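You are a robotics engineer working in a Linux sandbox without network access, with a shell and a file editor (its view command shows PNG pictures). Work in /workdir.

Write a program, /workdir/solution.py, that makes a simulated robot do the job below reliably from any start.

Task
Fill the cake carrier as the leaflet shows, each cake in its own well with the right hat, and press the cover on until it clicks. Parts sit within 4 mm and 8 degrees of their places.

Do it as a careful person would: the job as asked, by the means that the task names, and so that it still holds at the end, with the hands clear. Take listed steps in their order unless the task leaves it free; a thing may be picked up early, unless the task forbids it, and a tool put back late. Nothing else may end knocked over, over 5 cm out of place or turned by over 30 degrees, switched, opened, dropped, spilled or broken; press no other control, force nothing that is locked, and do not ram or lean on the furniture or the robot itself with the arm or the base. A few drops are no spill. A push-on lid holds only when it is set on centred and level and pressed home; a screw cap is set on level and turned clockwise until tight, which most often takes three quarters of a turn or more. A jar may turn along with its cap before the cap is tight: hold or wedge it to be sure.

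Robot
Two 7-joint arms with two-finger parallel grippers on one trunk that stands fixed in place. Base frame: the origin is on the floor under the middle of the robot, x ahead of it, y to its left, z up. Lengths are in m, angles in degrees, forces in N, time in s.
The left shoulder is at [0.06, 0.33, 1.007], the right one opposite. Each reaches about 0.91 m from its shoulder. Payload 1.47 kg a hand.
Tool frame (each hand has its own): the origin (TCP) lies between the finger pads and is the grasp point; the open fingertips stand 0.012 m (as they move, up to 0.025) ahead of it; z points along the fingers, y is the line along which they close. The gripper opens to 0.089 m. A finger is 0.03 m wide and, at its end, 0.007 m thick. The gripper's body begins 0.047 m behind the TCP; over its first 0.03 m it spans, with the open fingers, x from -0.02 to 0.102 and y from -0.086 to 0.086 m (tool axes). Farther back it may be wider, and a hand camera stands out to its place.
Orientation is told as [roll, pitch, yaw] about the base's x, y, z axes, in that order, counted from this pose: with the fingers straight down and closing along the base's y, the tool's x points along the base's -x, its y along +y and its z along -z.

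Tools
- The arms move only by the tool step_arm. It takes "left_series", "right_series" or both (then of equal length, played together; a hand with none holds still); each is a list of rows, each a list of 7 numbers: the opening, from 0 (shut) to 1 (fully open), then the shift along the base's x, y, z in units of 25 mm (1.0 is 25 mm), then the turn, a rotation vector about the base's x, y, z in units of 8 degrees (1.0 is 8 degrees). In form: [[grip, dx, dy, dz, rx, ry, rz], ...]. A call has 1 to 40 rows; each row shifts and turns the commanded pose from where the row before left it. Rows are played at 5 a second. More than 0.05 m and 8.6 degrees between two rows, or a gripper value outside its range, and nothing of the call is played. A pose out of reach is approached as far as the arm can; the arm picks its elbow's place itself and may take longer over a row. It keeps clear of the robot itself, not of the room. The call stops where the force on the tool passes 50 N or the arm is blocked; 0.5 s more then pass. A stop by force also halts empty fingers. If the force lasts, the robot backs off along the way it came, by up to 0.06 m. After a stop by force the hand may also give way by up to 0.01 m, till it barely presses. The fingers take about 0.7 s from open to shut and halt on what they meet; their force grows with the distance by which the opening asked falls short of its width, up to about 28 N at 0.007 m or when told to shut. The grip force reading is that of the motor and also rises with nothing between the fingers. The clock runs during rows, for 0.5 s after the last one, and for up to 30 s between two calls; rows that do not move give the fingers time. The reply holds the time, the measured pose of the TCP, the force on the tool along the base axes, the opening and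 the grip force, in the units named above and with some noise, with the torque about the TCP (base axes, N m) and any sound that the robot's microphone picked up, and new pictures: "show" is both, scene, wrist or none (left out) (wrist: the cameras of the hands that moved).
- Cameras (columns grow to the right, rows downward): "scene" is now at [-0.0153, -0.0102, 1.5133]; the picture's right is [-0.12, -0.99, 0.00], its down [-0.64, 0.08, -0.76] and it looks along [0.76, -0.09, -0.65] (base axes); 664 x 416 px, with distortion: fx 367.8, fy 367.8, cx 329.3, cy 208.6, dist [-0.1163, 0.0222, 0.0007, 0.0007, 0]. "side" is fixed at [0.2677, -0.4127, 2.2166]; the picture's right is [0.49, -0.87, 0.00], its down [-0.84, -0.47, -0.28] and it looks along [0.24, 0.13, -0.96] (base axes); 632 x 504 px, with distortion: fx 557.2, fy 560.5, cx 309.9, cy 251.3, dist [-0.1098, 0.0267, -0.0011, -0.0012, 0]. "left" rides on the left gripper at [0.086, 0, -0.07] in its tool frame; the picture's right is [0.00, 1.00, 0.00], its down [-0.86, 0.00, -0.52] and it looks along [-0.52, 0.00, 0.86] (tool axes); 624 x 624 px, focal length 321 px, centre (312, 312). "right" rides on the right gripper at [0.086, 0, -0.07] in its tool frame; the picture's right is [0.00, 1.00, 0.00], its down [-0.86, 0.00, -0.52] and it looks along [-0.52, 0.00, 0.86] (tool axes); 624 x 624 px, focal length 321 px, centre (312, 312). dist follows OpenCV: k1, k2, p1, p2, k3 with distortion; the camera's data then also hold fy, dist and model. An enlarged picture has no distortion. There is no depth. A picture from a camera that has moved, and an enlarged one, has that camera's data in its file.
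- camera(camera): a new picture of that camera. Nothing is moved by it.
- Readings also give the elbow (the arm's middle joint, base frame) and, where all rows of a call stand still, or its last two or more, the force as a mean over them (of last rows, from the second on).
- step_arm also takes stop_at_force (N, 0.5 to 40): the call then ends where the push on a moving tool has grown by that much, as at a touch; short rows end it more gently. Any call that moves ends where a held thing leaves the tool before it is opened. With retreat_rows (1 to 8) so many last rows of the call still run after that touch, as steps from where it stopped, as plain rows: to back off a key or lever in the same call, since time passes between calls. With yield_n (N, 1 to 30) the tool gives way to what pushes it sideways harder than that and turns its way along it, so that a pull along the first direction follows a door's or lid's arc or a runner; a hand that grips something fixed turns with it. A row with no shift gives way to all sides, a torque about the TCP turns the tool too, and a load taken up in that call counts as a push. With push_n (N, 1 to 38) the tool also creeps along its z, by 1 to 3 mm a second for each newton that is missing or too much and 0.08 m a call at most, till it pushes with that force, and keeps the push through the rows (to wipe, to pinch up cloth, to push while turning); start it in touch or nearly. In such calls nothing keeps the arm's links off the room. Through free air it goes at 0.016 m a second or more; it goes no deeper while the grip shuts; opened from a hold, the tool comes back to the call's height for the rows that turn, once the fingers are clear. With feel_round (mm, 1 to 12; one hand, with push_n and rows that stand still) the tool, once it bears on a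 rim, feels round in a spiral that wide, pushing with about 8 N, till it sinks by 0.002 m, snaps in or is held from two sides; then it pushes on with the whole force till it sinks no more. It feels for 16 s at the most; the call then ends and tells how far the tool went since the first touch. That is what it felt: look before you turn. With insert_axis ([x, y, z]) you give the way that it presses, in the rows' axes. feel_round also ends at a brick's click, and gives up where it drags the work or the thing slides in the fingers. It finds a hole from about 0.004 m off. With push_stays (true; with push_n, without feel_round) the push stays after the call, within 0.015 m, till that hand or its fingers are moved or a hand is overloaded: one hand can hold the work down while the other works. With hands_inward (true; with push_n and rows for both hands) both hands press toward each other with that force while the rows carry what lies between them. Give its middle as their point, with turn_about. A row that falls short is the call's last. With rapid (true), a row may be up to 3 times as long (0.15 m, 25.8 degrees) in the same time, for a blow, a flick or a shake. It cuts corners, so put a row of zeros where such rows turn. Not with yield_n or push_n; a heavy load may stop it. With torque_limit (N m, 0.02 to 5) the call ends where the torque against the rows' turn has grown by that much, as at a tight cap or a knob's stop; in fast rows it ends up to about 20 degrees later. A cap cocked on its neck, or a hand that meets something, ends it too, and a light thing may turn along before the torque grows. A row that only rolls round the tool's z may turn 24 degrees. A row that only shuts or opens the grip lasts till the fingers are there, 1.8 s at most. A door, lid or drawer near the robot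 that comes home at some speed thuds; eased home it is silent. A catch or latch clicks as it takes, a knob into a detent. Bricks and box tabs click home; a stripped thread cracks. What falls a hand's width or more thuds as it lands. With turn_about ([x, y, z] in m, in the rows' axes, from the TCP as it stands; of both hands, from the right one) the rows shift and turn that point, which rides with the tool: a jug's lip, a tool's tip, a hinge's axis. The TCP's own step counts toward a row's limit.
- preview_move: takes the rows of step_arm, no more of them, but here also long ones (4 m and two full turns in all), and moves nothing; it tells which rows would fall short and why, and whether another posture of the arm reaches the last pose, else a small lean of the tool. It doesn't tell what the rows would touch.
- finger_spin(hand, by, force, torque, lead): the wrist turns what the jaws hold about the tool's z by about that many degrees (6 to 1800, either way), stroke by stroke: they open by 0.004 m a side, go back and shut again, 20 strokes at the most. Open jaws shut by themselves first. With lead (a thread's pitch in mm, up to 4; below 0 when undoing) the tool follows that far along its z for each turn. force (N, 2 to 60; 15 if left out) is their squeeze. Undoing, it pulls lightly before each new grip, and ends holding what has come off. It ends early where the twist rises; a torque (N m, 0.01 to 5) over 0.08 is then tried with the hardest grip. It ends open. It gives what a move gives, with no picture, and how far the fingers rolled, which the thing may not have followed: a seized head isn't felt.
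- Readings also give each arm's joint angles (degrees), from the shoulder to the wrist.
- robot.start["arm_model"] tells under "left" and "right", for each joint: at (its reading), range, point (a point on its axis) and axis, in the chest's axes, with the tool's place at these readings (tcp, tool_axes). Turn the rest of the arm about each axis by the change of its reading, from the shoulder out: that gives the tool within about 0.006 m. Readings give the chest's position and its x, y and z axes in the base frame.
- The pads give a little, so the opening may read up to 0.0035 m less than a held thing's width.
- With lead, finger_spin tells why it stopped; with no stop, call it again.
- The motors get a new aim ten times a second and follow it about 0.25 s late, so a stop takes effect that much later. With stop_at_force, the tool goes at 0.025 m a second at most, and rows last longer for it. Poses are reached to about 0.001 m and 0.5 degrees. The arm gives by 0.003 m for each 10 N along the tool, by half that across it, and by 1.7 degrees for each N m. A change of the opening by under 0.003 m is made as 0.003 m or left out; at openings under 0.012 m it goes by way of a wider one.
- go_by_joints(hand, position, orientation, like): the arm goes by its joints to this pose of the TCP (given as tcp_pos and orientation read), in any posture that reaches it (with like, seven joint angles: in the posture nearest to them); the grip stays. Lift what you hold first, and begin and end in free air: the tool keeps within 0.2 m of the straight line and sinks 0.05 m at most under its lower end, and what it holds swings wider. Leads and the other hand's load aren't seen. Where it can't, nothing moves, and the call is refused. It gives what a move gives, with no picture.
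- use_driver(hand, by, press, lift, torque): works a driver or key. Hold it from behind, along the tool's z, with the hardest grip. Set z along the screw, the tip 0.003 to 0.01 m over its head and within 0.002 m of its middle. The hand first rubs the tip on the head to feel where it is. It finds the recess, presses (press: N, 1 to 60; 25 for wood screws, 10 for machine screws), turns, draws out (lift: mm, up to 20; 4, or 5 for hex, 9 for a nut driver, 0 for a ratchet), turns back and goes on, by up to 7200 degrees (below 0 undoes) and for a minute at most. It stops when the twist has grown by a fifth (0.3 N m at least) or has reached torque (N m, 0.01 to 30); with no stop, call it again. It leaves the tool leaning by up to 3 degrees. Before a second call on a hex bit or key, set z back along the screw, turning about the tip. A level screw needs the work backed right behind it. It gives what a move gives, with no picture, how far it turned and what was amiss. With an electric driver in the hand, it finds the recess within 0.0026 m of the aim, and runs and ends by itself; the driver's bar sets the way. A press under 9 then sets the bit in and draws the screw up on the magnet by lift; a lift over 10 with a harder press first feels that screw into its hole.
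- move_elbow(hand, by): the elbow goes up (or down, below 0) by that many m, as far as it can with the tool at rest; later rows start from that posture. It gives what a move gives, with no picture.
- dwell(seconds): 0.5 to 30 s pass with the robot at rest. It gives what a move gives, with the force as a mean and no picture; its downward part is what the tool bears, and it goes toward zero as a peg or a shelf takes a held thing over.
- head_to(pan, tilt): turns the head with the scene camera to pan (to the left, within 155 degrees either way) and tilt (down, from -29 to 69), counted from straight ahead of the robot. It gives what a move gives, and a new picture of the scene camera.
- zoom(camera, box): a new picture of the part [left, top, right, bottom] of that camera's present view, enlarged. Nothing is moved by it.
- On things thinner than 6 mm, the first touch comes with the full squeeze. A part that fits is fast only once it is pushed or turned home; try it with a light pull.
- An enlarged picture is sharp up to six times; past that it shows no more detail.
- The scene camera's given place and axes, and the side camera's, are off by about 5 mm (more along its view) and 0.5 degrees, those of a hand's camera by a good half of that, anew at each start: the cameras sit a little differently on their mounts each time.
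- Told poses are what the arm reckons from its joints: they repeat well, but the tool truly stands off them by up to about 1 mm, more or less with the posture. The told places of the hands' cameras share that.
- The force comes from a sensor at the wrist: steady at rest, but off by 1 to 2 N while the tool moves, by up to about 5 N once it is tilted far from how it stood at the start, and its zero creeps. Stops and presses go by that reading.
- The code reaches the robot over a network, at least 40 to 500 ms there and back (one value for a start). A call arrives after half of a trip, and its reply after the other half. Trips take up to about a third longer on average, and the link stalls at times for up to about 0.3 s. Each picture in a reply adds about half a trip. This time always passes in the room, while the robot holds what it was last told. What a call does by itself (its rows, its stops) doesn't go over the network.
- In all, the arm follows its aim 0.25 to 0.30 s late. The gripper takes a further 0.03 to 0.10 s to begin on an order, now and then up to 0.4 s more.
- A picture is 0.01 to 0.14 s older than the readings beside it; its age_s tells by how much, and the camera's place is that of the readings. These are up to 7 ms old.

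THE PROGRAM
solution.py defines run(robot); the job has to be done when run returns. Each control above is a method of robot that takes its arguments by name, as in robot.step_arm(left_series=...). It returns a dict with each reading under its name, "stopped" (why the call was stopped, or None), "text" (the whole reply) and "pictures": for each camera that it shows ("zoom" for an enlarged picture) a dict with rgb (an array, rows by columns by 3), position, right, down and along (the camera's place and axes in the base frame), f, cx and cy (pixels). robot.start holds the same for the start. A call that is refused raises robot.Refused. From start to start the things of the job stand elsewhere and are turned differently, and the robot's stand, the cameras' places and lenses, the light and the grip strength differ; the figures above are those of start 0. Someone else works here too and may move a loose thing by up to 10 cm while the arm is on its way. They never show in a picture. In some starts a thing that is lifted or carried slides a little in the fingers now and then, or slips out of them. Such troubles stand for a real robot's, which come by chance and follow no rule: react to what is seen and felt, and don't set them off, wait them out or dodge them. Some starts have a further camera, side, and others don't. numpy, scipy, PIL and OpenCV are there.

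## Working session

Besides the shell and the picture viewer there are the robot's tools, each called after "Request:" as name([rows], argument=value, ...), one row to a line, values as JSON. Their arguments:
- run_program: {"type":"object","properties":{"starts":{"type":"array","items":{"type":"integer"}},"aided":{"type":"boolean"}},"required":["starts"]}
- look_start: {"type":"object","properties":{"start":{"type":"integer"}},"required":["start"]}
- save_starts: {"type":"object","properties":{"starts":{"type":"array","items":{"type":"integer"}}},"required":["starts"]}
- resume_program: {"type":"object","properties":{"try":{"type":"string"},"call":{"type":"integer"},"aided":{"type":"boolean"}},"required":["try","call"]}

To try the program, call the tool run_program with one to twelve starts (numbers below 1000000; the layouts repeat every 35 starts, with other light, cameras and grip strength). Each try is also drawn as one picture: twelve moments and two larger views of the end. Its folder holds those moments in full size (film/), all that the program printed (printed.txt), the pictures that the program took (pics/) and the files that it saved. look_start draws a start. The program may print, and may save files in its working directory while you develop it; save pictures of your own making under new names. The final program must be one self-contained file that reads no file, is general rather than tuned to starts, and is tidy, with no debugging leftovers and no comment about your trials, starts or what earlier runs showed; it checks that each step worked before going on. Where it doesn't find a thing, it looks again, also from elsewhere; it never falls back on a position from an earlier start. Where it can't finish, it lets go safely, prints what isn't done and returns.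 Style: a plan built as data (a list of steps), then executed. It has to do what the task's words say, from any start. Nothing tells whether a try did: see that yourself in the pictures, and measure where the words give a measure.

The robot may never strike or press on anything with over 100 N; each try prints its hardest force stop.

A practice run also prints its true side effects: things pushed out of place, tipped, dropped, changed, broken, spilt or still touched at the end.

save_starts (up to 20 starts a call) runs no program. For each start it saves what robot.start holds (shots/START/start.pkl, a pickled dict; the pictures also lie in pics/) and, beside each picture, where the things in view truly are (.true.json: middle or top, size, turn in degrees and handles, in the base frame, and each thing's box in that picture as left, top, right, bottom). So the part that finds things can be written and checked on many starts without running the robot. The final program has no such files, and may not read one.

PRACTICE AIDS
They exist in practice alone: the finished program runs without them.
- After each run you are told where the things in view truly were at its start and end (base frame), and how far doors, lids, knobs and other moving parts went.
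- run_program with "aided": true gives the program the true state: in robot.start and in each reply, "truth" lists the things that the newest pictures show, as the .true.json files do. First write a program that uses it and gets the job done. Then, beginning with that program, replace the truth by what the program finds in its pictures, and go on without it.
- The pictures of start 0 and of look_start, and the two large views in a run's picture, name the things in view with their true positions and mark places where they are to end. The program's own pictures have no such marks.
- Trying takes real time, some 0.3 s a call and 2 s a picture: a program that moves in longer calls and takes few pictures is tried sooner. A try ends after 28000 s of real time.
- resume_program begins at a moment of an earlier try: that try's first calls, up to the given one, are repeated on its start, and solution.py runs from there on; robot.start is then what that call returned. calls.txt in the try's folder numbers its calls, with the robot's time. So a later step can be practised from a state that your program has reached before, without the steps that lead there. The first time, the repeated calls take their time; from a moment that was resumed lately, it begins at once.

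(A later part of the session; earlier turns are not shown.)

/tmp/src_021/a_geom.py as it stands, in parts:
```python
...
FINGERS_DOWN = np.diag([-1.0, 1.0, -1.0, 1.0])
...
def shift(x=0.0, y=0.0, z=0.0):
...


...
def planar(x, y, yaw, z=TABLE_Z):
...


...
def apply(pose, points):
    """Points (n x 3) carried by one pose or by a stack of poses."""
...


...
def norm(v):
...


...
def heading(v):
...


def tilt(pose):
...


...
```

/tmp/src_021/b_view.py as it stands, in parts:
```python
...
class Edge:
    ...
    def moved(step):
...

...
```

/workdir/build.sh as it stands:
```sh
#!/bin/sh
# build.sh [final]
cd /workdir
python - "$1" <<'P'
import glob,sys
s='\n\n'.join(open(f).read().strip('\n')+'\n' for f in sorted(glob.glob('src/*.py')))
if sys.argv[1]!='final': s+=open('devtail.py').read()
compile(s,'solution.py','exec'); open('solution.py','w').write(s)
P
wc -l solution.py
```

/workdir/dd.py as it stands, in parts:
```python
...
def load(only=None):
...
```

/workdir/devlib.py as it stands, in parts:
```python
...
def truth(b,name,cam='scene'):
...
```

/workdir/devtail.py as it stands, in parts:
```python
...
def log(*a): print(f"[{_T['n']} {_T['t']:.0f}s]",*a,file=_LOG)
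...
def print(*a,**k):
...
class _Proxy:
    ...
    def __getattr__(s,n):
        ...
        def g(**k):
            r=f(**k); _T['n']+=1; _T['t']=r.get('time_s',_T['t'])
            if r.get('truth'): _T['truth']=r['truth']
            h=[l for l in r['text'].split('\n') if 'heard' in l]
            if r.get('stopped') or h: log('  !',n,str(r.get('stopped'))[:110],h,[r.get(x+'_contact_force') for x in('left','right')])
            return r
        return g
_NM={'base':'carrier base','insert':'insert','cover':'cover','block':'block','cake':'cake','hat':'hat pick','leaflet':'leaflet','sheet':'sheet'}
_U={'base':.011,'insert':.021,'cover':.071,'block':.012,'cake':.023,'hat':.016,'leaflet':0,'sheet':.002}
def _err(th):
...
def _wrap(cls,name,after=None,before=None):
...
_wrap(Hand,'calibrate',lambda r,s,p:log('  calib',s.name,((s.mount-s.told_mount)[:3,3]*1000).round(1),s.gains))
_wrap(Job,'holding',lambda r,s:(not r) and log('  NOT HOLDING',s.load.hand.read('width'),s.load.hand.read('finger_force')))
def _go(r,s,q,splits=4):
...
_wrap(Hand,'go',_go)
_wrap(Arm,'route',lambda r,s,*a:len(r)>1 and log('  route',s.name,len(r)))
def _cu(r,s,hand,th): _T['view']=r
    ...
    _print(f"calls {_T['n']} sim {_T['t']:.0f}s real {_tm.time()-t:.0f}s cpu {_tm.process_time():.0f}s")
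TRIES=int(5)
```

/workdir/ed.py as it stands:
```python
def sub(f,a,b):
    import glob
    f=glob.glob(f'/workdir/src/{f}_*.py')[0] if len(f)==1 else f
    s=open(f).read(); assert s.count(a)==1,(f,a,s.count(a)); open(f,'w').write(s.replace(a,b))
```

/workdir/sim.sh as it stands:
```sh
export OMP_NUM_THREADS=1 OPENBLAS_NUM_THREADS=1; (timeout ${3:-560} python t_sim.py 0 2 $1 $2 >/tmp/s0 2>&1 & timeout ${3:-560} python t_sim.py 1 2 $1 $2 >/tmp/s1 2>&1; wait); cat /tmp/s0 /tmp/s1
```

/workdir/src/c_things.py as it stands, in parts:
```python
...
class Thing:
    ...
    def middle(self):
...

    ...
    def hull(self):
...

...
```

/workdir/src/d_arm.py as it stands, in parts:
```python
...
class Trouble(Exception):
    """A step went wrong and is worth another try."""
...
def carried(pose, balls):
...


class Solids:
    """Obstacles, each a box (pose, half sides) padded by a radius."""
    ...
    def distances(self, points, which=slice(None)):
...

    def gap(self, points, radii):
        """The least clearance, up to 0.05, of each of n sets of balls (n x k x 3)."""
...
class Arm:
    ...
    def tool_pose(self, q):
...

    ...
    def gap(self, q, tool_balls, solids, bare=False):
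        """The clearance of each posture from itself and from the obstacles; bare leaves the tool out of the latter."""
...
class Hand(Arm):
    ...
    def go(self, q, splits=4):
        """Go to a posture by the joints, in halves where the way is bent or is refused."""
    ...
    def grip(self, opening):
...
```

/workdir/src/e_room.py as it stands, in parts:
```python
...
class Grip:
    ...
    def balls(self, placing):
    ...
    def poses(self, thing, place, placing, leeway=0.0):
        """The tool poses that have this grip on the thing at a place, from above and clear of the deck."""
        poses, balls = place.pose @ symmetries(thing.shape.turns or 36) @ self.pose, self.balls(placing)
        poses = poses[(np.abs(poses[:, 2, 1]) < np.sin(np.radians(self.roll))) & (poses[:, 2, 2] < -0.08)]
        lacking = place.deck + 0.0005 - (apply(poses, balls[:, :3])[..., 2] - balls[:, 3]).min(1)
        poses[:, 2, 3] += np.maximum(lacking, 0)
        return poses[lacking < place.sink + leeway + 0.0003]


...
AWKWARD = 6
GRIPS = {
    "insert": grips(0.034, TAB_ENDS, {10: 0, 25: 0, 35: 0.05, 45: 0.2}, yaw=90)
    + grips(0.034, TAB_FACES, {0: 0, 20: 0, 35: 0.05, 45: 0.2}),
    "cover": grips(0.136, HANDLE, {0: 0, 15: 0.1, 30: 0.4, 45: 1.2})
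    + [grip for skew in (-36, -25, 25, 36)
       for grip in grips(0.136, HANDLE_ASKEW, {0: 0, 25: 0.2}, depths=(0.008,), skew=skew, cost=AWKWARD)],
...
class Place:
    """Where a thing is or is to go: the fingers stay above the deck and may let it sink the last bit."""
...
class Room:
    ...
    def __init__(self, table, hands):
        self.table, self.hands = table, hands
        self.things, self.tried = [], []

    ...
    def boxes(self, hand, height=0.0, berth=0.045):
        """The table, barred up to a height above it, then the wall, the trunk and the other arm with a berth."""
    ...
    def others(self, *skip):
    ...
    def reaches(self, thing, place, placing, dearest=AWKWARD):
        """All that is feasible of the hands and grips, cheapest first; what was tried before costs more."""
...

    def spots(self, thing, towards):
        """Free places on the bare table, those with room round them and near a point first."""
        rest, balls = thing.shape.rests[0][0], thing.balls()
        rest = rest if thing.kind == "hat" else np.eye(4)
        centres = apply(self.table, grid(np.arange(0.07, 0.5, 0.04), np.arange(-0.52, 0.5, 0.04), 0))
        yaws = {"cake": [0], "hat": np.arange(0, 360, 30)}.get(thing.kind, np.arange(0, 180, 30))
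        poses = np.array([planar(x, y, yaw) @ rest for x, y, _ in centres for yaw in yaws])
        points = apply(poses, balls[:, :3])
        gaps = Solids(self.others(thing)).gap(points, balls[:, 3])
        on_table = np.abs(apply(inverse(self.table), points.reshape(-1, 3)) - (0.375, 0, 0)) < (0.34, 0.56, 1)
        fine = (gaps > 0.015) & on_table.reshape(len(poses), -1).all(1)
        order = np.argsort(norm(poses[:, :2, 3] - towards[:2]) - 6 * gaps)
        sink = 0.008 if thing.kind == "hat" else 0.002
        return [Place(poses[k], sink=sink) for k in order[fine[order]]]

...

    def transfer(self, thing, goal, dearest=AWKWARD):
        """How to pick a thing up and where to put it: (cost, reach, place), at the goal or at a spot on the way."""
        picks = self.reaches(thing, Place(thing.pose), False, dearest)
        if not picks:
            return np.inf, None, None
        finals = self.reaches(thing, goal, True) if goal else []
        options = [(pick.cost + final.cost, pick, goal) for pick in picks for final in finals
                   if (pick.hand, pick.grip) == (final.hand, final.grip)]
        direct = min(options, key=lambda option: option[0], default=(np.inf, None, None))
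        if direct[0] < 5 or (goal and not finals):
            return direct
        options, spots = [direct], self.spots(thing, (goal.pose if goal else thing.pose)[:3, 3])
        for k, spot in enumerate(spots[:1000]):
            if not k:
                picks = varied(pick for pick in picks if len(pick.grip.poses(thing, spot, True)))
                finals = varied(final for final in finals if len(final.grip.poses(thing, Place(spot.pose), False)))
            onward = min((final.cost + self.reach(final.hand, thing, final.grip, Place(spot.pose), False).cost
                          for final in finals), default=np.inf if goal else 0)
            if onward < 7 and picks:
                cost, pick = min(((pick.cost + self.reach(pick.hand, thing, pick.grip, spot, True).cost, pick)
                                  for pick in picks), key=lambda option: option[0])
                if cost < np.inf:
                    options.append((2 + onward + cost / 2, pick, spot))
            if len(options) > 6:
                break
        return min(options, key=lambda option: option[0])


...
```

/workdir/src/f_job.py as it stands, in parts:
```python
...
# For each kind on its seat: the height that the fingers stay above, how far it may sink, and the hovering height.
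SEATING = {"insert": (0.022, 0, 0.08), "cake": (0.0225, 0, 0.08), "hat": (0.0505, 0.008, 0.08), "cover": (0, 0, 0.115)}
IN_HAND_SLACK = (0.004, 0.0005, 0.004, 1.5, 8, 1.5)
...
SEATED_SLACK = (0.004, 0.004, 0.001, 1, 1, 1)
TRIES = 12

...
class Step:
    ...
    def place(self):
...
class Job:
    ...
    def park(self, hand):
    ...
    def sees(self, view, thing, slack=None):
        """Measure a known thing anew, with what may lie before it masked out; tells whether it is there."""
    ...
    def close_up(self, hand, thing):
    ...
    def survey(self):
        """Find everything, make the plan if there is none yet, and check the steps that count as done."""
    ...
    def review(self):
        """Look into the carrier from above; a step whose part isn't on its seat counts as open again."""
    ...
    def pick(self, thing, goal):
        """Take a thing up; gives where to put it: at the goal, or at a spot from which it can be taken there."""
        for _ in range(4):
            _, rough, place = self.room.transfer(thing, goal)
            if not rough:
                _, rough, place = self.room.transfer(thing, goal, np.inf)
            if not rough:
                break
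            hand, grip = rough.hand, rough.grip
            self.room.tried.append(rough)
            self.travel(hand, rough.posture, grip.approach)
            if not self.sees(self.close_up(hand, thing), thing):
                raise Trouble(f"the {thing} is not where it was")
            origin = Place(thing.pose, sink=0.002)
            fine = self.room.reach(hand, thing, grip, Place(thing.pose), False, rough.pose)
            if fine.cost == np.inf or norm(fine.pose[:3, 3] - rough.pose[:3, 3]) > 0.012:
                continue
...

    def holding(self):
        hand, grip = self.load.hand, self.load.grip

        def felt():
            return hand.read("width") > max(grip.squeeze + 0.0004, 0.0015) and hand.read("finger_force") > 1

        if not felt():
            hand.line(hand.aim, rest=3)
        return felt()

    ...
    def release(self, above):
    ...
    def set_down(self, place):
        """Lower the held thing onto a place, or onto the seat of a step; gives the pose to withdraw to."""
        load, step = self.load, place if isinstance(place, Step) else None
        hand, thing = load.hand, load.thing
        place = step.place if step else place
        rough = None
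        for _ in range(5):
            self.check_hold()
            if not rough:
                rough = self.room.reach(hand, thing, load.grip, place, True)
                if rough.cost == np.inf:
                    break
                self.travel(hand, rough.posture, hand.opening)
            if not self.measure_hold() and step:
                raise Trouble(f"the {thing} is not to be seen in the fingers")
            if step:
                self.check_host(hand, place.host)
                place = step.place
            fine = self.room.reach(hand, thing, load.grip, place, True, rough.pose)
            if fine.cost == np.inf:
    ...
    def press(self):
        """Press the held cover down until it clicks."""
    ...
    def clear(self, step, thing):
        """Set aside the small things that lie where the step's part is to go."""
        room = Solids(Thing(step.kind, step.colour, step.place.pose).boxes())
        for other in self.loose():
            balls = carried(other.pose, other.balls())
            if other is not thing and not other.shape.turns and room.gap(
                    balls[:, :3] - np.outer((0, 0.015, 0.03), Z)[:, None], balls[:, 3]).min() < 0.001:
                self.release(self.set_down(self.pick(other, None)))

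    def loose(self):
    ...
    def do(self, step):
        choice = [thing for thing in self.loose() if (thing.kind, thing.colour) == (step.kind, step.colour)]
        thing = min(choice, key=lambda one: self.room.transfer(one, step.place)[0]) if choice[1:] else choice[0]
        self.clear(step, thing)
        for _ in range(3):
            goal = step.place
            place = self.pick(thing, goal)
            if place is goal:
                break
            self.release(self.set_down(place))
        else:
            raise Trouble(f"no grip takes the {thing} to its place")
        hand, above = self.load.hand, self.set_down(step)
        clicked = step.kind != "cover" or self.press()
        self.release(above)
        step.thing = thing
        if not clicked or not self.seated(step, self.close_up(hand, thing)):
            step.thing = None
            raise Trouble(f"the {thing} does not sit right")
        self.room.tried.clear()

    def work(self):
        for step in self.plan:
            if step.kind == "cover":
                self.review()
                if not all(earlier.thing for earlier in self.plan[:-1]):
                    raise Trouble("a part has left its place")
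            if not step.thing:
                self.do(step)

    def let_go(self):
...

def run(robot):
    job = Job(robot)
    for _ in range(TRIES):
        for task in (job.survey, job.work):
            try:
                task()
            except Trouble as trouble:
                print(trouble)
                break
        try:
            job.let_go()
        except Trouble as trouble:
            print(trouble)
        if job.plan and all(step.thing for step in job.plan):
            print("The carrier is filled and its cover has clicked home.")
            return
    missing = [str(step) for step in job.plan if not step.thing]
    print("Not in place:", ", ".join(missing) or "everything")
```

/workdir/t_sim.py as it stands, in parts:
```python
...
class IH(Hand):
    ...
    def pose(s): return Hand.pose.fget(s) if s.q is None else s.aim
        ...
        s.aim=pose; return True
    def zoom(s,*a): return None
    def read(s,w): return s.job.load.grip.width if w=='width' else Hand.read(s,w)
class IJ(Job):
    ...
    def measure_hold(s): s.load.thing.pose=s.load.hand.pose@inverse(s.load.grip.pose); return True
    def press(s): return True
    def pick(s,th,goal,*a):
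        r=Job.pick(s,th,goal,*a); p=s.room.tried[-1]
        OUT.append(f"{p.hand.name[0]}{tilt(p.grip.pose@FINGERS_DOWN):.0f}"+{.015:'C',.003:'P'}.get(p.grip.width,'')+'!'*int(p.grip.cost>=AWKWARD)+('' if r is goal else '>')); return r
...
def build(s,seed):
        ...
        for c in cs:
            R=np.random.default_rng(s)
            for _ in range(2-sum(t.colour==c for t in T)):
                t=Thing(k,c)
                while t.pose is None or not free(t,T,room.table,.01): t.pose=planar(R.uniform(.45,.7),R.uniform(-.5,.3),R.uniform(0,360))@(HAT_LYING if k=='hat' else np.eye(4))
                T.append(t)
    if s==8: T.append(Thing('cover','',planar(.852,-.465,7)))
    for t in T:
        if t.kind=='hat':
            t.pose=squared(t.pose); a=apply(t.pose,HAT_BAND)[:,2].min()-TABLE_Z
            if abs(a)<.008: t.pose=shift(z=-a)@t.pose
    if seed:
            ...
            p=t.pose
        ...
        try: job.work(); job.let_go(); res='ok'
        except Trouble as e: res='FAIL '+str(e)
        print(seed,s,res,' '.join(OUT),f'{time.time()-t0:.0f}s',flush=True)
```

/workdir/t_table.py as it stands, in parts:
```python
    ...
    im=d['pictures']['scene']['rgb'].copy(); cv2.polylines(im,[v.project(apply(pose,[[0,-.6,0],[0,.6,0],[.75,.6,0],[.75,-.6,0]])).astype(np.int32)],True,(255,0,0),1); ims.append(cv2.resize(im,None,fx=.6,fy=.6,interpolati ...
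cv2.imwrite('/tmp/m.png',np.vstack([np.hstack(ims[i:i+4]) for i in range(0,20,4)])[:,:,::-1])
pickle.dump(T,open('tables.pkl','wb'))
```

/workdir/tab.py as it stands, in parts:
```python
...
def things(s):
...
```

```bash
cd /workdir && sed -i 's/def zoom(s,\*a): return None/def zoom(s,*a): return 1/' t_sim.py && cat > a.py <<'E'
from t_sim import *
D=lambda R:' '.join(f"{r.hand.name[0]}{tilt(r.grip.pose@FINGERS_DOWN):.0f}#{GRIPS['hat'].index(r.grip)}:{r.cost:.1f}" for r in R)
for s in (0,14,3,6):
    job=build(s,0)
    try: job.work()
    except Trouble as e: print(e)
    room=job.room; step=next(x for x in job.plan if not x.thing)
    for th in [t for t in job.loose() if str(t)==str(step)]:
        print(th.middle,tilt(th.pose),D(room.reaches(th,Place(th.pose),False)[:8]))
    print(step.place.pose[:3,3],job.plan[0].thing.pose[2,3],D(room.reaches(th,step.place,True)))
E
python a.py
```

```text
there is no way to take the pink hat
[ 0.5508 -0.5871  0.7531] 102.68377520380022 r105#29:0.1 r92#21:0.2 r105#28:0.2 r92#20:0.2 r120#37:0.2 r105#33:0.3 r72#6:0.3 r78#12:0.3
[ 0.5427 -0.1666  0.753 ] 101.37951429256968 r105#28:0.1 r92#20:0.1 r72#6:0.2 r105#29:0.2 r78#12:0.2 r92#24:0.2 r92#21:0.2 r105#32:0.2
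[ 0.7101 -0.0103  0.7882] 0.7381559987029828 r66#2:0.3 l66#2:0.3 r66#4:0.4 l66#4:0.4 r66#3:0.5 l66#3:0.5 l72#19:0.5 r72#19:0.5 r66#5:0.6 r60#18:0.6 l66#5:0.6 l60#18:0.7 r60#56:2.1 l60#56:2.2
there is no way to take the pink hat
[ 0.5665 -0.3046  0.753 ] 100.5087094083732 r105#29:0.1 r92#21:0.1 r120#37:0.2 r105#33:0.2 r92#25:0.2 r105#31:0.3 r92#23:0.3 r105#55:0.4
[ 0.5581 -0.4575  0.7531] 103.3 r92#20:0.1 r92#21:0.2 r105#28:0.2 r78#12:0.2 r105#29:0.2 r120#37:0.2 r92#24:0.3 r92#25:0.3
[0.7354 0.0342 0.7872] 0.7372131686590453 l66#2:0.2 r66#2:0.3 l66#4:0.4 r66#4:0.4 l66#3:0.4 l72#19:0.5 r66#3:0.5 r72#19:0.5 l66#5:0.6 l60#18:0.6 r66#5:0.6 r60#18:0.6 l60#56:2.1 r60#56:2.1
there is no way to take the pink hat
[ 0.4696 -0.5756  0.7531] 102.34625523496685 r105#29:0.1 r92#21:0.1 r120#37:0.2 r105#33:0.2 r92#25:0.3 r105#31:0.3 r120#41:0.3 r92#23:0.3
[ 0.4275 -0.3881  0.753 ] 100.07378098640748 r105#29:0.1 r92#21:0.2 r105#33:0.2 r120#37:0.2 r105#28:0.3 r105#31:0.3 r92#25:0.3 r92#20:0.3
[ 0.7618 -0.0208  0.7877] 0.7376763360905683 l66#2:0.3 l66#4:0.4 l66#3:0.5 l72#19:0.5 r66#2:0.6 l66#5:0.6 l60#18:0.6 r60#18:0.6 r66#3:0.6 r66#4:0.7 r66#5:0.9 r72#19:0.9 r60#56:2.1 l60#56:2.1
there is no way to take the blue hat
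[ 0.7955 -0.3853  0.7531] 105.00821478453831 
[ 0.5899 -0.0984  0.7889] 0.7389261264598084 r66#2:0.3 l66#2:0.3 r66#1:0.4 r66#4:0.4 l66#1:0.4 l66#4:0.5 r66#3:0.5 l66#3:0.5 l72#19:0.5 r72#19:0.5 r66#5:0.6 r60#18:0.6 l66#5:0.7 l60#18:0.7 r60#56:2.1 l60#56:2.2
```

```bash
cd /workdir && python - <<'E'
from ed import sub
sub('e',"lacking = place.deck + 0.0005 - ","lacking = place.deck - ")
sub('f','''SEATING = {"insert": (0.022, 0, 0.08), "cake": (0.0225, 0, 0.08), "hat": (0.0505, 0.008, 0.08)''','''SEATING = {"insert": (0.022, 0, 0.08), "cake": (0.023, 0, 0.08), "hat": (0.0505, 0.008, 0.08)''')
sub('e',"self.things, self.tried = [], []","self.things, self.tried, self.kept_free = [], [], []")
sub('e',"gaps = Solids(self.others(thing)).gap(points, balls[:, 3])","gaps = Solids(self.others(thing) + self.kept_free).gap(points, balls[:, 3])")
sub('e','''    def transfer(self, thing, goal, dearest=AWKWARD):
        """How to pick a thing up and where to put it: (cost, reach, place), at the goal or at a spot on the way."""
''','''    def transfer(self, thing, goal):
        """How to pick a thing up and where to put it: (cost, reach, place), at the goal or at a spot on the way."""
        easy = self.best_transfer(thing, goal, AWKWARD)
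        return easy if easy[1] else self.best_transfer(thing, goal, np.inf)

    def best_transfer(self, thing, goal, dearest):
''')
sub('f','''        for _ in range(4):
            _, rough, place = self.room.transfer(thing, goal)
            if not rough:
                _, rough, place = self.room.transfer(thing, goal, np.inf)
            if not rough:
                break
''','''        for _ in range(5):
            _, rough, place = self.room.transfer(thing, goal)
            if not rough:
                self.make_room(thing)
                continue
''')
sub('f','''    def holding(self):''','''    def set_aside(self, thing):
        self.release(self.set_down(self.pick(thing, None)))

    def make_room(self, thing):
        """Set aside the nearest loose part that may be keeping the hands from a thing."""
        self.room.kept_free = [(shift(*thing.middle), (0, 0, 0), ELBOW_ROOM)]
        apart = {other: Solids(other.boxes()).distances(thing.middle[None]).min()
                 for other in self.loose() if other is not thing and other.kind in GRIPS}
        for other in sorted(apart, key=apart.get):
            if apart[other] < ELBOW_ROOM and self.room.transfer(other, None)[1]:
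                return self.set_aside(other)
        raise Trouble(f"there is no way to take the {thing}")

    def holding(self):''')
sub('f','''                self.release(self.set_down(self.pick(other, None)))''','''                self.set_aside(other)''')
sub('f','''TRIES = 12''','''ELBOW_ROOM = 0.14
TRIES = 12''')
sub('f','''        self.room.tried.clear()
''','''        self.room.tried, self.room.kept_free = [], []
''')
sub('t_sim.py',"        if t.kind=='hat':\n","        if t.shape.turns: t.pose=planar(*t.pose[:2,3],heading(t.pose[:,0]))\n        if t.kind=='hat':\n")
sub('t_sim.py',"except Trouble as e: res='FAIL '+str(e)","except Trouble as e: res='FAIL '+str(e)+str([b[0][:3,3] for b in job.room.kept_free])")
E
sh sim.sh 0 4 | awk '/^0/ || /FAIL|!|Error/ {print} /ok/{n++} END{print n" ok"}'
```

```text
0 0 ok l25 l35 r10 r10 l10 l10 l10 r66 r105> r66 r72 r120> l66 r120> r66 r66 r30 14s
0 2 ok r20 r10 r25 r10 l10 l10 l10 r92> r66 r105> r66 r105> r66 r105> r66 r105> r66 r105> r66 r0 17s
0 5 ok l25 r25 r25 r10 l25 l10 l10 r66 r120> l66 r66 l66 r105> r66 r105> r66 r35!> r30 14s
0 7 ok l10 l10 l10 l10 l10 l10 l10 l120> l66 r66 l92> l66 r105> l66 r66 r105> l66 r30 14s
0 9 ok l35 r25 l35 r10 l10 l10 l10 l92> l66 r66 r66 r120> l66 r66 r120P> l66 r15 13s
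0 12 ok l10 l25 l10 l10 l10 l10 l10 r66 r66 r66 l66 r66 r105> r66 r45 13s
0 14 ok l25 l25 r10 l25 l10 l10 l10 r66 r66 r120> l66 r105P> l66 r105> l66 r92> r66 r45 15s
1 0 FAIL there is no way to take the cover[array([ 0.9659, -0.4286,  0.796 ])] l25 r35 r10 r10 l25 l25 l10 r120> l66 r66 r66 l66 r92> r66 r92> r66 14s
1 5 FAIL there is no way to take the insert[array([0.8147, 0.2368, 0.7485])] l10> l25> 4s
1 7 ok l10 l10 l10 l10 l10 l10 l10 r66 r105> l66 r110C> l66 r35!> r120> l66 r105> l66 r105> r66 l15 18s
1 9 FAIL there is no way to take the green hat[array([ 0.7728, -0.1105,  0.753 ])] l25 r25 r10 l10 l10 l10 l10 r105> l66 r66 r105> l66 r15> 14s
1 12 ok l25 l35 l25 l25 l10 l10 l10 r105P> l66 r92P> r66 l105P> l66 r135P> r66 r35!> r92> l66 r66 l15 16s
2 0 ok l25 r10 l25 r10 l10 l10 l10 r66 r75!> r66 r66 r105> r66 r30> r92> l66 r66 r15 15s
2 5 ok l25> r45 r25 r35 r10 l35 l10 l10 r66 r66 r105> l66 r92> r66 r90!> l66 r120P> r66 r15 14s
2 7 ok l10 l10 l10 l10 l10 l10 l10 r66 r66 r135> l66 r92> r66 r105> l66 r105> r66 r35!> r30 17s
2 9 ok l20 r25 l25 r10 l10 l10 l10 r66 r120> l66 r66 r92P> l66 l92> l66 r92> r66 r25!> r15 17s
2 12 ok l10 l25 l10 l10 l10 l10 l10 r135P> l66 r66 r92> r66 r78> l66 r90!> r66 r120P> r66 r35!> l15 18s
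2 14 FAIL there is no way to take the green hat[array([ 0.9348, -0.5708,  0.753 ])] l25> l35 r25 r25 r10 r35 l10 l10 r105> l66 r92> l66 r105!> l66 r45> r120P> l66 r45> 15s
3 0 ok l25 r25 l25 r10 l10 l10 l10 r92P> l66 r92> r66 r105> l66 r45!> r66 r120> l66 r120P> r66 r45 15s
3 5 ok l35 r25 r10 l35 l25 l25 l10 r92> l66 r92> r66 r105> l66 r105!> r66 r105> l66 r92> r66 r15 15s
3 7 FAIL there is no way to take the blue hat[array([ 0.9213, -0.4385,  0.753 ])] l10 l25 l25 l10 l10 l10 l10 l92P> l66 l110C> l66 r105> l66 r105> r66 r120!> r66 15s
3 12 ok l10 l25 l10 l10 l10 l10 l10 l105> l66 r92> r66 r66 r105P> r66 l92> l66 r60!> r66 r30 16s
3 14 ok l25 l35 l25 l25 l10 l10 l10 l105> l66 r92> r66 r78> l66 r35!> r120P> r66 r105> r66 r66 l30 17s
0 1 ok l10 l25 r10 r10 l10 l10 l10 r72 r120> l66 r66 r66 r120> r66 r120> r66 r0 15s
0 3 ok l25 r25 r10 r25 l10 l10 l10 r66 r66 r105> l66 r92P> r66 r92> l66 r66 r15 13s
0 6 ok r60!> l25 r10 r10 r10 l10 l10 l10 r105> l66 r66 r72 r0> r92> r66 r66 r105> r66 r0 16s
0 8 ok l25 r10 r25 r10 l10 l10 l10 r105> r66 r105> r66 r66 r66 l105> r66 r92> r66 r30 22s
0 11 ok l25> l20 r25 l35 r10 l10 l10 l10 r66 r66 l92> l66 r105P> l66 r105> l66 r66 r25!> r15 15s
0 13 ok r35 r10 r10 r10 l10 l10 l10 r120> l66 r66 r66 r66 r105> r66 r92P> r66 r0 16s
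0 18 ok l10 l10 r10 l10 l10 l10 r25 r66 r66 r66 l66 r105> l66 r105> r66 r0 17s
1 11 ok l25 l10 l10 l10 l10 l10 l10 r78> r66 r66 r92> r66 r92> l66 r120> r66 r120> l66 r35!> r15 16s
2 8 ok l25 r25 r10 r10 l25 l10 l10 r105> r66 r66 r105> r66 r105> r66 r66 r120> r66 r35!> r0 22s
2 11 ok l25 l25 r10 l25 l10 l10 l10 r135> l66 r92> l66 r66 r120P> l66 r92> r66 r120!> l66 r15 13s
3 11 FAIL there is no way to take the green hat[array([ 0.8632, -0.5261,  0.753 ])] l25 l25 l25 l25 l10 l10 l10 r66 l78> l66 r105> l66 r92> l66 13s
50 ok
```

```bash
cd /workdir && cat >> t_sim.py <<'E'
def draw(job,mark=None):
    im=np.full((600,750,3),255,np.uint8); U=lambda P:np.int32(np.c_[(.65-P[:,1])*500,(1.3-P[:,0])*500])
    cv2.polylines(im,[U(apply(job.room.table,[[0,-.6,0],[0,.6,0],[.75,.6,0],[.75,-.6,0]]))],True,(0,0,0))
    for t in job.room.things: cv2.polylines(im,[cv2.convexHull(U(t.hull()))],True,(0,0,255) if t is mark else (90,90,0))
    return im
E
cat > a.py <<'E'
from t_sim import *
for n,sh in(('hat',(.06,-.33)),('insert',(.06,.33)),('cover',(.06,-.33)),('cake',(.06,.33))):
    d=sorted(round(float(norm(np.array(t['centre'][:2])-sh)),2) for s in range(20) for t in truth(s) if n in t['name']); print(n,len(d),d[:3],d[-8:])
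ims=[]
for seed,s in ((1,5),(1,9),(3,11),(1,0)):
    job=build(s,seed)
    try: job.work()
    except Trouble as e: print(e)
    room=job.room; th=min(room.things,key=lambda t:norm(t.middle-room.kept_free[0][0][:3,3])); ims.append(draw(job,th)[100:500]); step=next(x for x in job.plan if not x.thing)
    D=lambda R:' '.join(f"{r.hand.name[0]}{tilt(r.grip.pose@FINGERS_DOWN):.0f}#{GRIPS[th.kind].index(r.grip)}:{r.cost:.1f}" for r in R)
    print(D(room.reaches(th,Place(th.pose),False,99)[:8]),'|',D(room.reaches(th,step.place,True)))
cv2.imwrite('/tmp/m.png',np.vstack([np.hstack(ims[:2]),np.hstack(ims[2:])]))
E
python a.py
```

```text
Traceback (most recent call last):
  File "/workdir/a.py", line 3, in <module>
    d=sorted(round(float(norm(np.array(t['centre'][:2])-sh)),2) for s in range(20) for t in truth(s) if n in t['name']); print(n,len(d),d[:3],d[-8:])
  File "/workdir/a.py", line 3, in <genexpr>
    d=sorted(round(float(norm(np.array(t['centre'][:2])-sh)),2) for s in range(20) for t in truth(s) if n in t['name']); print(n,len(d),d[:3],d[-8:])
                                                                                            ^^^^^
NameError: name 'truth' is not defined. Did you mean: 'truths'?
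```

View /tmp/m.png

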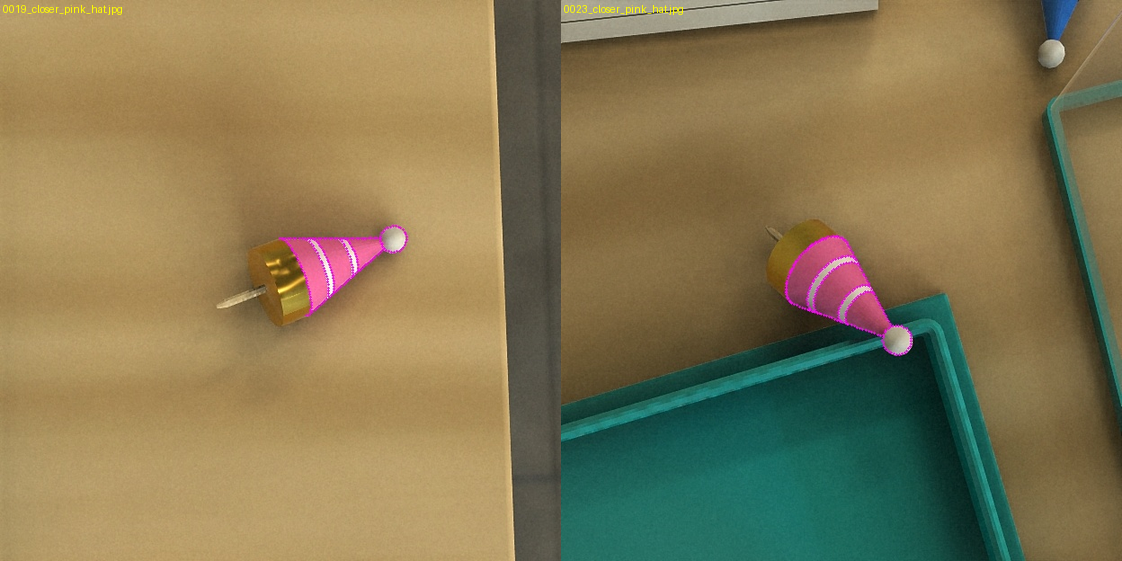

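```bash
cd /workdir && cat >> dd.py <<'E'
def truth(s):
    import json
    T={}
    for f in glob.glob(f'shots/{s}/pics/*.true.json')+glob.glob(f'shots/{s}/*.true.json'):
        d=json.load(open(f)); d=d if isinstance(d,list) else d.get('things',d)
        for t in d: T[t['name'],tuple(t['centre'])]=t
    return list(T.values())
E
python a.py
```

```text
hat 120 [0.29, 0.33, 0.34] [0.74, 0.75, 0.76, 0.8, 0.81, 0.81, 0.83, 0.92]
insert 20 [0.49, 0.65, 0.65] [0.72, 0.73, 0.73, 0.74, 0.74, 0.76, 0.77, 0.77]
cover 20 [0.57, 0.6, 0.6] [0.74, 0.76, 0.79, 0.8, 0.8, 0.8, 0.81, 0.83]
cake 120 [0.26, 0.28, 0.28] [0.62, 0.63, 0.63, 0.63, 0.63, 0.67, 0.67, 0.68]
there is no way to take the insert
l25#1:0.3 l35#2:0.5 l10#0:0.8 l45#3:0.8 | r20#5:0.1 r35#6:0.3 r45#7:0.8
there is no way to take the green hat
 | l66#0:0.1 l66#2:0.3 r66#0:0.3 l66#1:0.3 l66#4:0.4 r66#2:0.4 l72#10:0.4 l66#3:0.5 l72#19:0.5 r66#1:0.5 r72#10:0.5 r66#4:0.6 l66#5:0.6 r72#19:0.6 l60#18:0.6 r66#3:0.6 l72#11:0.6 r72#11:0.7 r66#5:0.8 r60#18:0.8 l60#56:2.1 r60#56:2.2
there is no way to take the green hat
 | l66#0:0.1 r66#0:0.1 l66#2:0.3 r66#2:0.3 l66#1:0.3 r66#1:0.3 l66#4:0.4 r66#4:0.4 r72#10:0.4 l72#10:0.4 l66#3:0.5 r66#3:0.5 r72#19:0.5 l72#19:0.5 l66#5:0.6 r66#5:0.6 r72#11:0.6 l60#18:0.6 l72#11:0.6 r60#18:0.6 r60#56:2.1 l60#56:2.1
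there is no way to take the cover
 | l45#3:1.5
```

View /tmp/m.png

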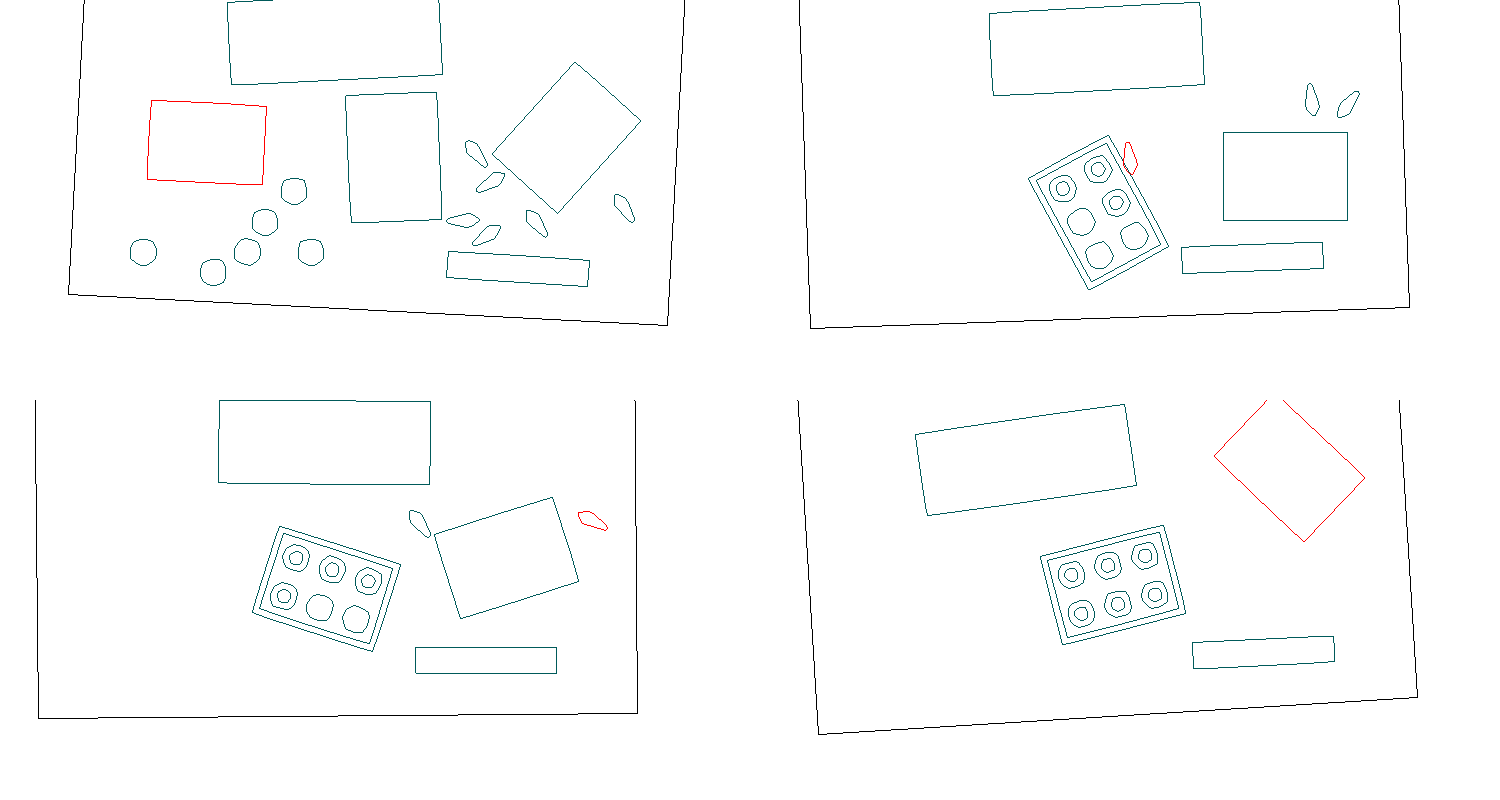

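```bash
cd /workdir && python - <<'E'
from ed import sub
sub('f','''        """Set aside the small things that lie where the step's part is to go."""
        room = Solids(Thing(step.kind, step.colour, step.place.pose).boxes())
        for other in self.loose():
            balls = carried(other.pose, other.balls())
            if other is not thing and not other.shape.turns and room.gap(
                    balls[:, :3] - np.outer((0, 0.015, 0.03), Z)[:, None], balls[:, 3]).min() < 0.001:
                self.set_aside(other)
''','''        """Set aside the small things that lie where the step's part is to go, or that it would shut in."""
        coming = Thing(step.kind, step.colour, step.place.pose)
        for other in self.loose():
            if other is not thing and not other.shape.turns and self.room.hampers(coming, other):
                self.room.kept_free = [(shift(*self.plan[0].thing.middle), (0, 0, 0), 0.18)]
                self.set_aside(other)
        self.room.kept_free = []
''')
sub('e','''    def spots(self''','''    def hampers(self, coming, thing):
        """Whether something that is yet to come would meet a thing on its way down, or leave no grip for it."""
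        balls, here = carried(thing.pose, thing.balls()), Place(thing.pose)
        if Solids(coming.boxes()).gap(balls[:, :3] - np.outer((0, 0.015, 0.03), Z)[:, None], balls[:, 3]).min() < 0.001:
            return True
        if norm(coming.middle - thing.middle) > 0.16:
            return False
        self.things.append(coming)
        shut_in = not self.reaches(thing, here, False)
        self.things.pop()
        return shut_in and self.transfer(thing, None)[1] is not None

    def spots(self''')
E
grep -n "def middle" -A2 src/c_things.py; cat > a.py <<'E'
from dd import *
d=sorted((round(float(min(norm(np.array(t['centre'][:2])-(.06,y)) for y in(.33,-.33))),2),s,t['centre']) for s in range(20) for t in truth(s) if 'hat' in t['name']); print(d[-6:])
print([(s,t['centre'],t['tilt']) for s in range(20) for t in truth(s) if 'hat' in t['name'] and not 100<t['tilt']<106])
print([(s,t['centre'],t['tilt']) for s in range(20) for t in truth(s) if 'cake' in t['name'] and t['tilt']>2])
E
python a.py
```

```text
157:    def middle(self):
158-        return apply(self.pose, [Z * self.shape.boxes[0][0][2, 3]])[0]
159-
[(0.75, 4, [0.765, 0.072, 0.75]), (0.76, 1, [0.758, -0.026, 0.75]), (0.8, 12, [0.829, -0.128, 0.75]), (0.81, 9, [0.859, -0.49, 0.751]), (0.83, 19, [0.869, -0.161, 0.751]), (0.86, 12, [0.885, 0.083, 0.75])]
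[(0, [0.694, -0.239, 0.751], 96), (1, [0.528, -0.283, 0.757], 70), (3, [0.498, -0.209, 0.759], 55), (6, [0.509, -0.379, 0.78], 0), (6, [0.445, -0.615, 0.757], 71), (6, [0.717, -0.277, 0.758], 64), (9, [0.538, -0.359, 0.759], 60), (11, [0.539, -0.359, 0.76], 52), (13, [0.402, -0.426, 0.76], 54), (13, [0.408, -0.355, 0.759], 54), (15, [0.755, -0.185, 0.757], 68), (17, [0.615, -0.588, 0.78], 0), (17, [0.599, -0.446, 0.78], 0), (18, [0.495, -0.254, 0.752], 91), (18, [0.339, -0.421, 0.758], 63), (19, [0.521, -0.305, 0.758], 63)]
[(0, [0.502, 0.13, 0.765], 7), (1, [0.43, 0.31, 0.766], 10), (3, [0.463, 0.372, 0.766], 9), (3, [0.442, 0.231, 0.765], 7), (4, [0.483, 0.375, 0.766], 8), (5, [0.596, 0.362, 0.765], 7), (5, [0.556, 0.223, 0.766], 8), (8, [0.63, 0.323, 0.765], 6), (9, [0.534, 0.399, 0.766], 8), (9, [0.613, 0.4, 0.766], 9), (10, [0.419, 0.427, 0.765], 6), (10, [0.453, 0.152, 0.765], 6), (11, [0.527, 0.429, 0.765], 7), (12, [0.475, 0.261, 0.765], 7), (13, [0.424, 0.002, 0.766], 10), (17, [0.53, 0.155, 0.766], 11), (18, [0.308, 0.195, 0.765], 7)]
```

```bash
cd /workdir && python - <<'E'
from ed import sub
sub('f','''    def work(self):
        for step in self.plan:
            if step.kind == "cover":
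                self.review()
                if not all(earlier.thing for earlier in self.plan[:-1]):
                    raise Trouble("a part has left its place")
            if not step.thing:
                self.do(step)
''','''    def check_cover(self):
        """Glance at the loose cover: it is tall enough to be in the arms' way if it has been moved."""
        for cover in (thing for thing in self.loose() if thing.kind == "cover"):
            hand = min(self.hands.values(), key=lambda one: norm(one.tool_pose(one.home)[:3, 3] - cover.middle))
            self.park(hand)
            if not self.sees(self.close_up(hand, cover), cover):
                raise Trouble("the cover is not where it was")

    def undone(self):
        return [step for step in self.plan if not step.thing]

    def work(self):
        self.survey()
        for step in self.undone():
            if step.kind == "cover":
                self.review()
                if self.undone() != [step]:
                    raise Trouble(f"the {self.undone()[0]} has left its place")
            self.do(step)
            self.check_cover()
''')
s=open('src/f_job.py').read()
s=s[:s.index('def run(robot):')]+'''def run(robot):
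    job, fewest, tries = Job(robot), np.inf, 0
    while fewest and tries < TRIES:
        for task in (job.work, job.let_go):
            try:
                task()
            except Trouble as trouble:
                print(trouble)
        tries += 1
        if job.plan and len(job.undone()) < fewest:
            fewest, tries = len(job.undone()), 0
    if fewest:
        print("Not in place:", ", ".join(map(str, job.undone())) or "everything")
    else:
        print("The carrier is filled and its cover has clicked home.")
'''
s=s.replace("TRIES = 12","# So many tries in a row may bring the job no further before it is given up.\nTRIES = 6")
open('src/f_job.py','w').write(s)
sub('devtail.py',"            if r.get('truth'): _T['truth']=r['truth']\n","""            if r.get('truth'):
                _T['truth']=r['truth']; K=_T.setdefault('K',{})
                for t in r['truth']:
                    if t['name'].split()[-1] in('cover','base','block','sheet','leaflet'):
                        if t['name'] in K and norm(np.subtract(K[t['name']],t['centre']))>.006 and not _T.get('last'): log('  MOVED',t['name'],K[t['name']],t['centre'])
                        K[t['name']]=t['centre']
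""")
sub('devtail.py',"_wrap(Job,'holding',lambda r,s:(not r)","_wrap(Job,'release',None,lambda s,a:s.load.thing.kind=='cover' and log('  release w',s.load.hand.read('width')))\n_wrap(Job,'set_aside',None,lambda s,t:log('SET ASIDE',t))\n_wrap(Job,'holding',lambda r,s:(not r)")
sub('devtail.py',"TRIES=int(5)","TRIES=int(3)")
sub('devtail.py',"_wrap(Arm,'route',lambda r,s,*a:len(r)>1 and log('  route',s.name,len(r)))","_wrap(Arm,'route',lambda r,s,*a:len(a)>4 and log('  route eased',s.name,len(r),a[4]))")
sub('t_sim.py',"    def press(s): return True\n","    def press(s): return True\n    def survey(s): pass\n")
E
sh sim.sh 0 3 | awk '/FAIL|Error/ {print} /ok/{n++} END{print n" ok"}'; ./build.sh
```

```text
1 0 FAIL there is no way to take the cover[array([ 0.9659, -0.4286,  0.796 ])] l25 r35 r10 r10 l25 l25 l10 r120> l66 r66 r66 l66 r92> r66 r92> r66 14s
1 5 FAIL there is no way to take the insert[array([0.8147, 0.2368, 0.7485])] l10> l25> 4s
1 9 FAIL there is no way to take the green hat[array([ 0.7728, -0.1105,  0.753 ])] l25 r25 r10 l10 l10 l10 l10 r105> l66 r66 r105> l66 r15> 17s
2 14 FAIL there is no way to take the green hat[array([ 0.9348, -0.5708,  0.753 ])] l25> l35 r105!> l45 r25 r10 r35 l10 l10 r105> l66 r92> l66 r120> l66 r45> r120P> l66 r45> 16s
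38 ok
1698 solution.py
```

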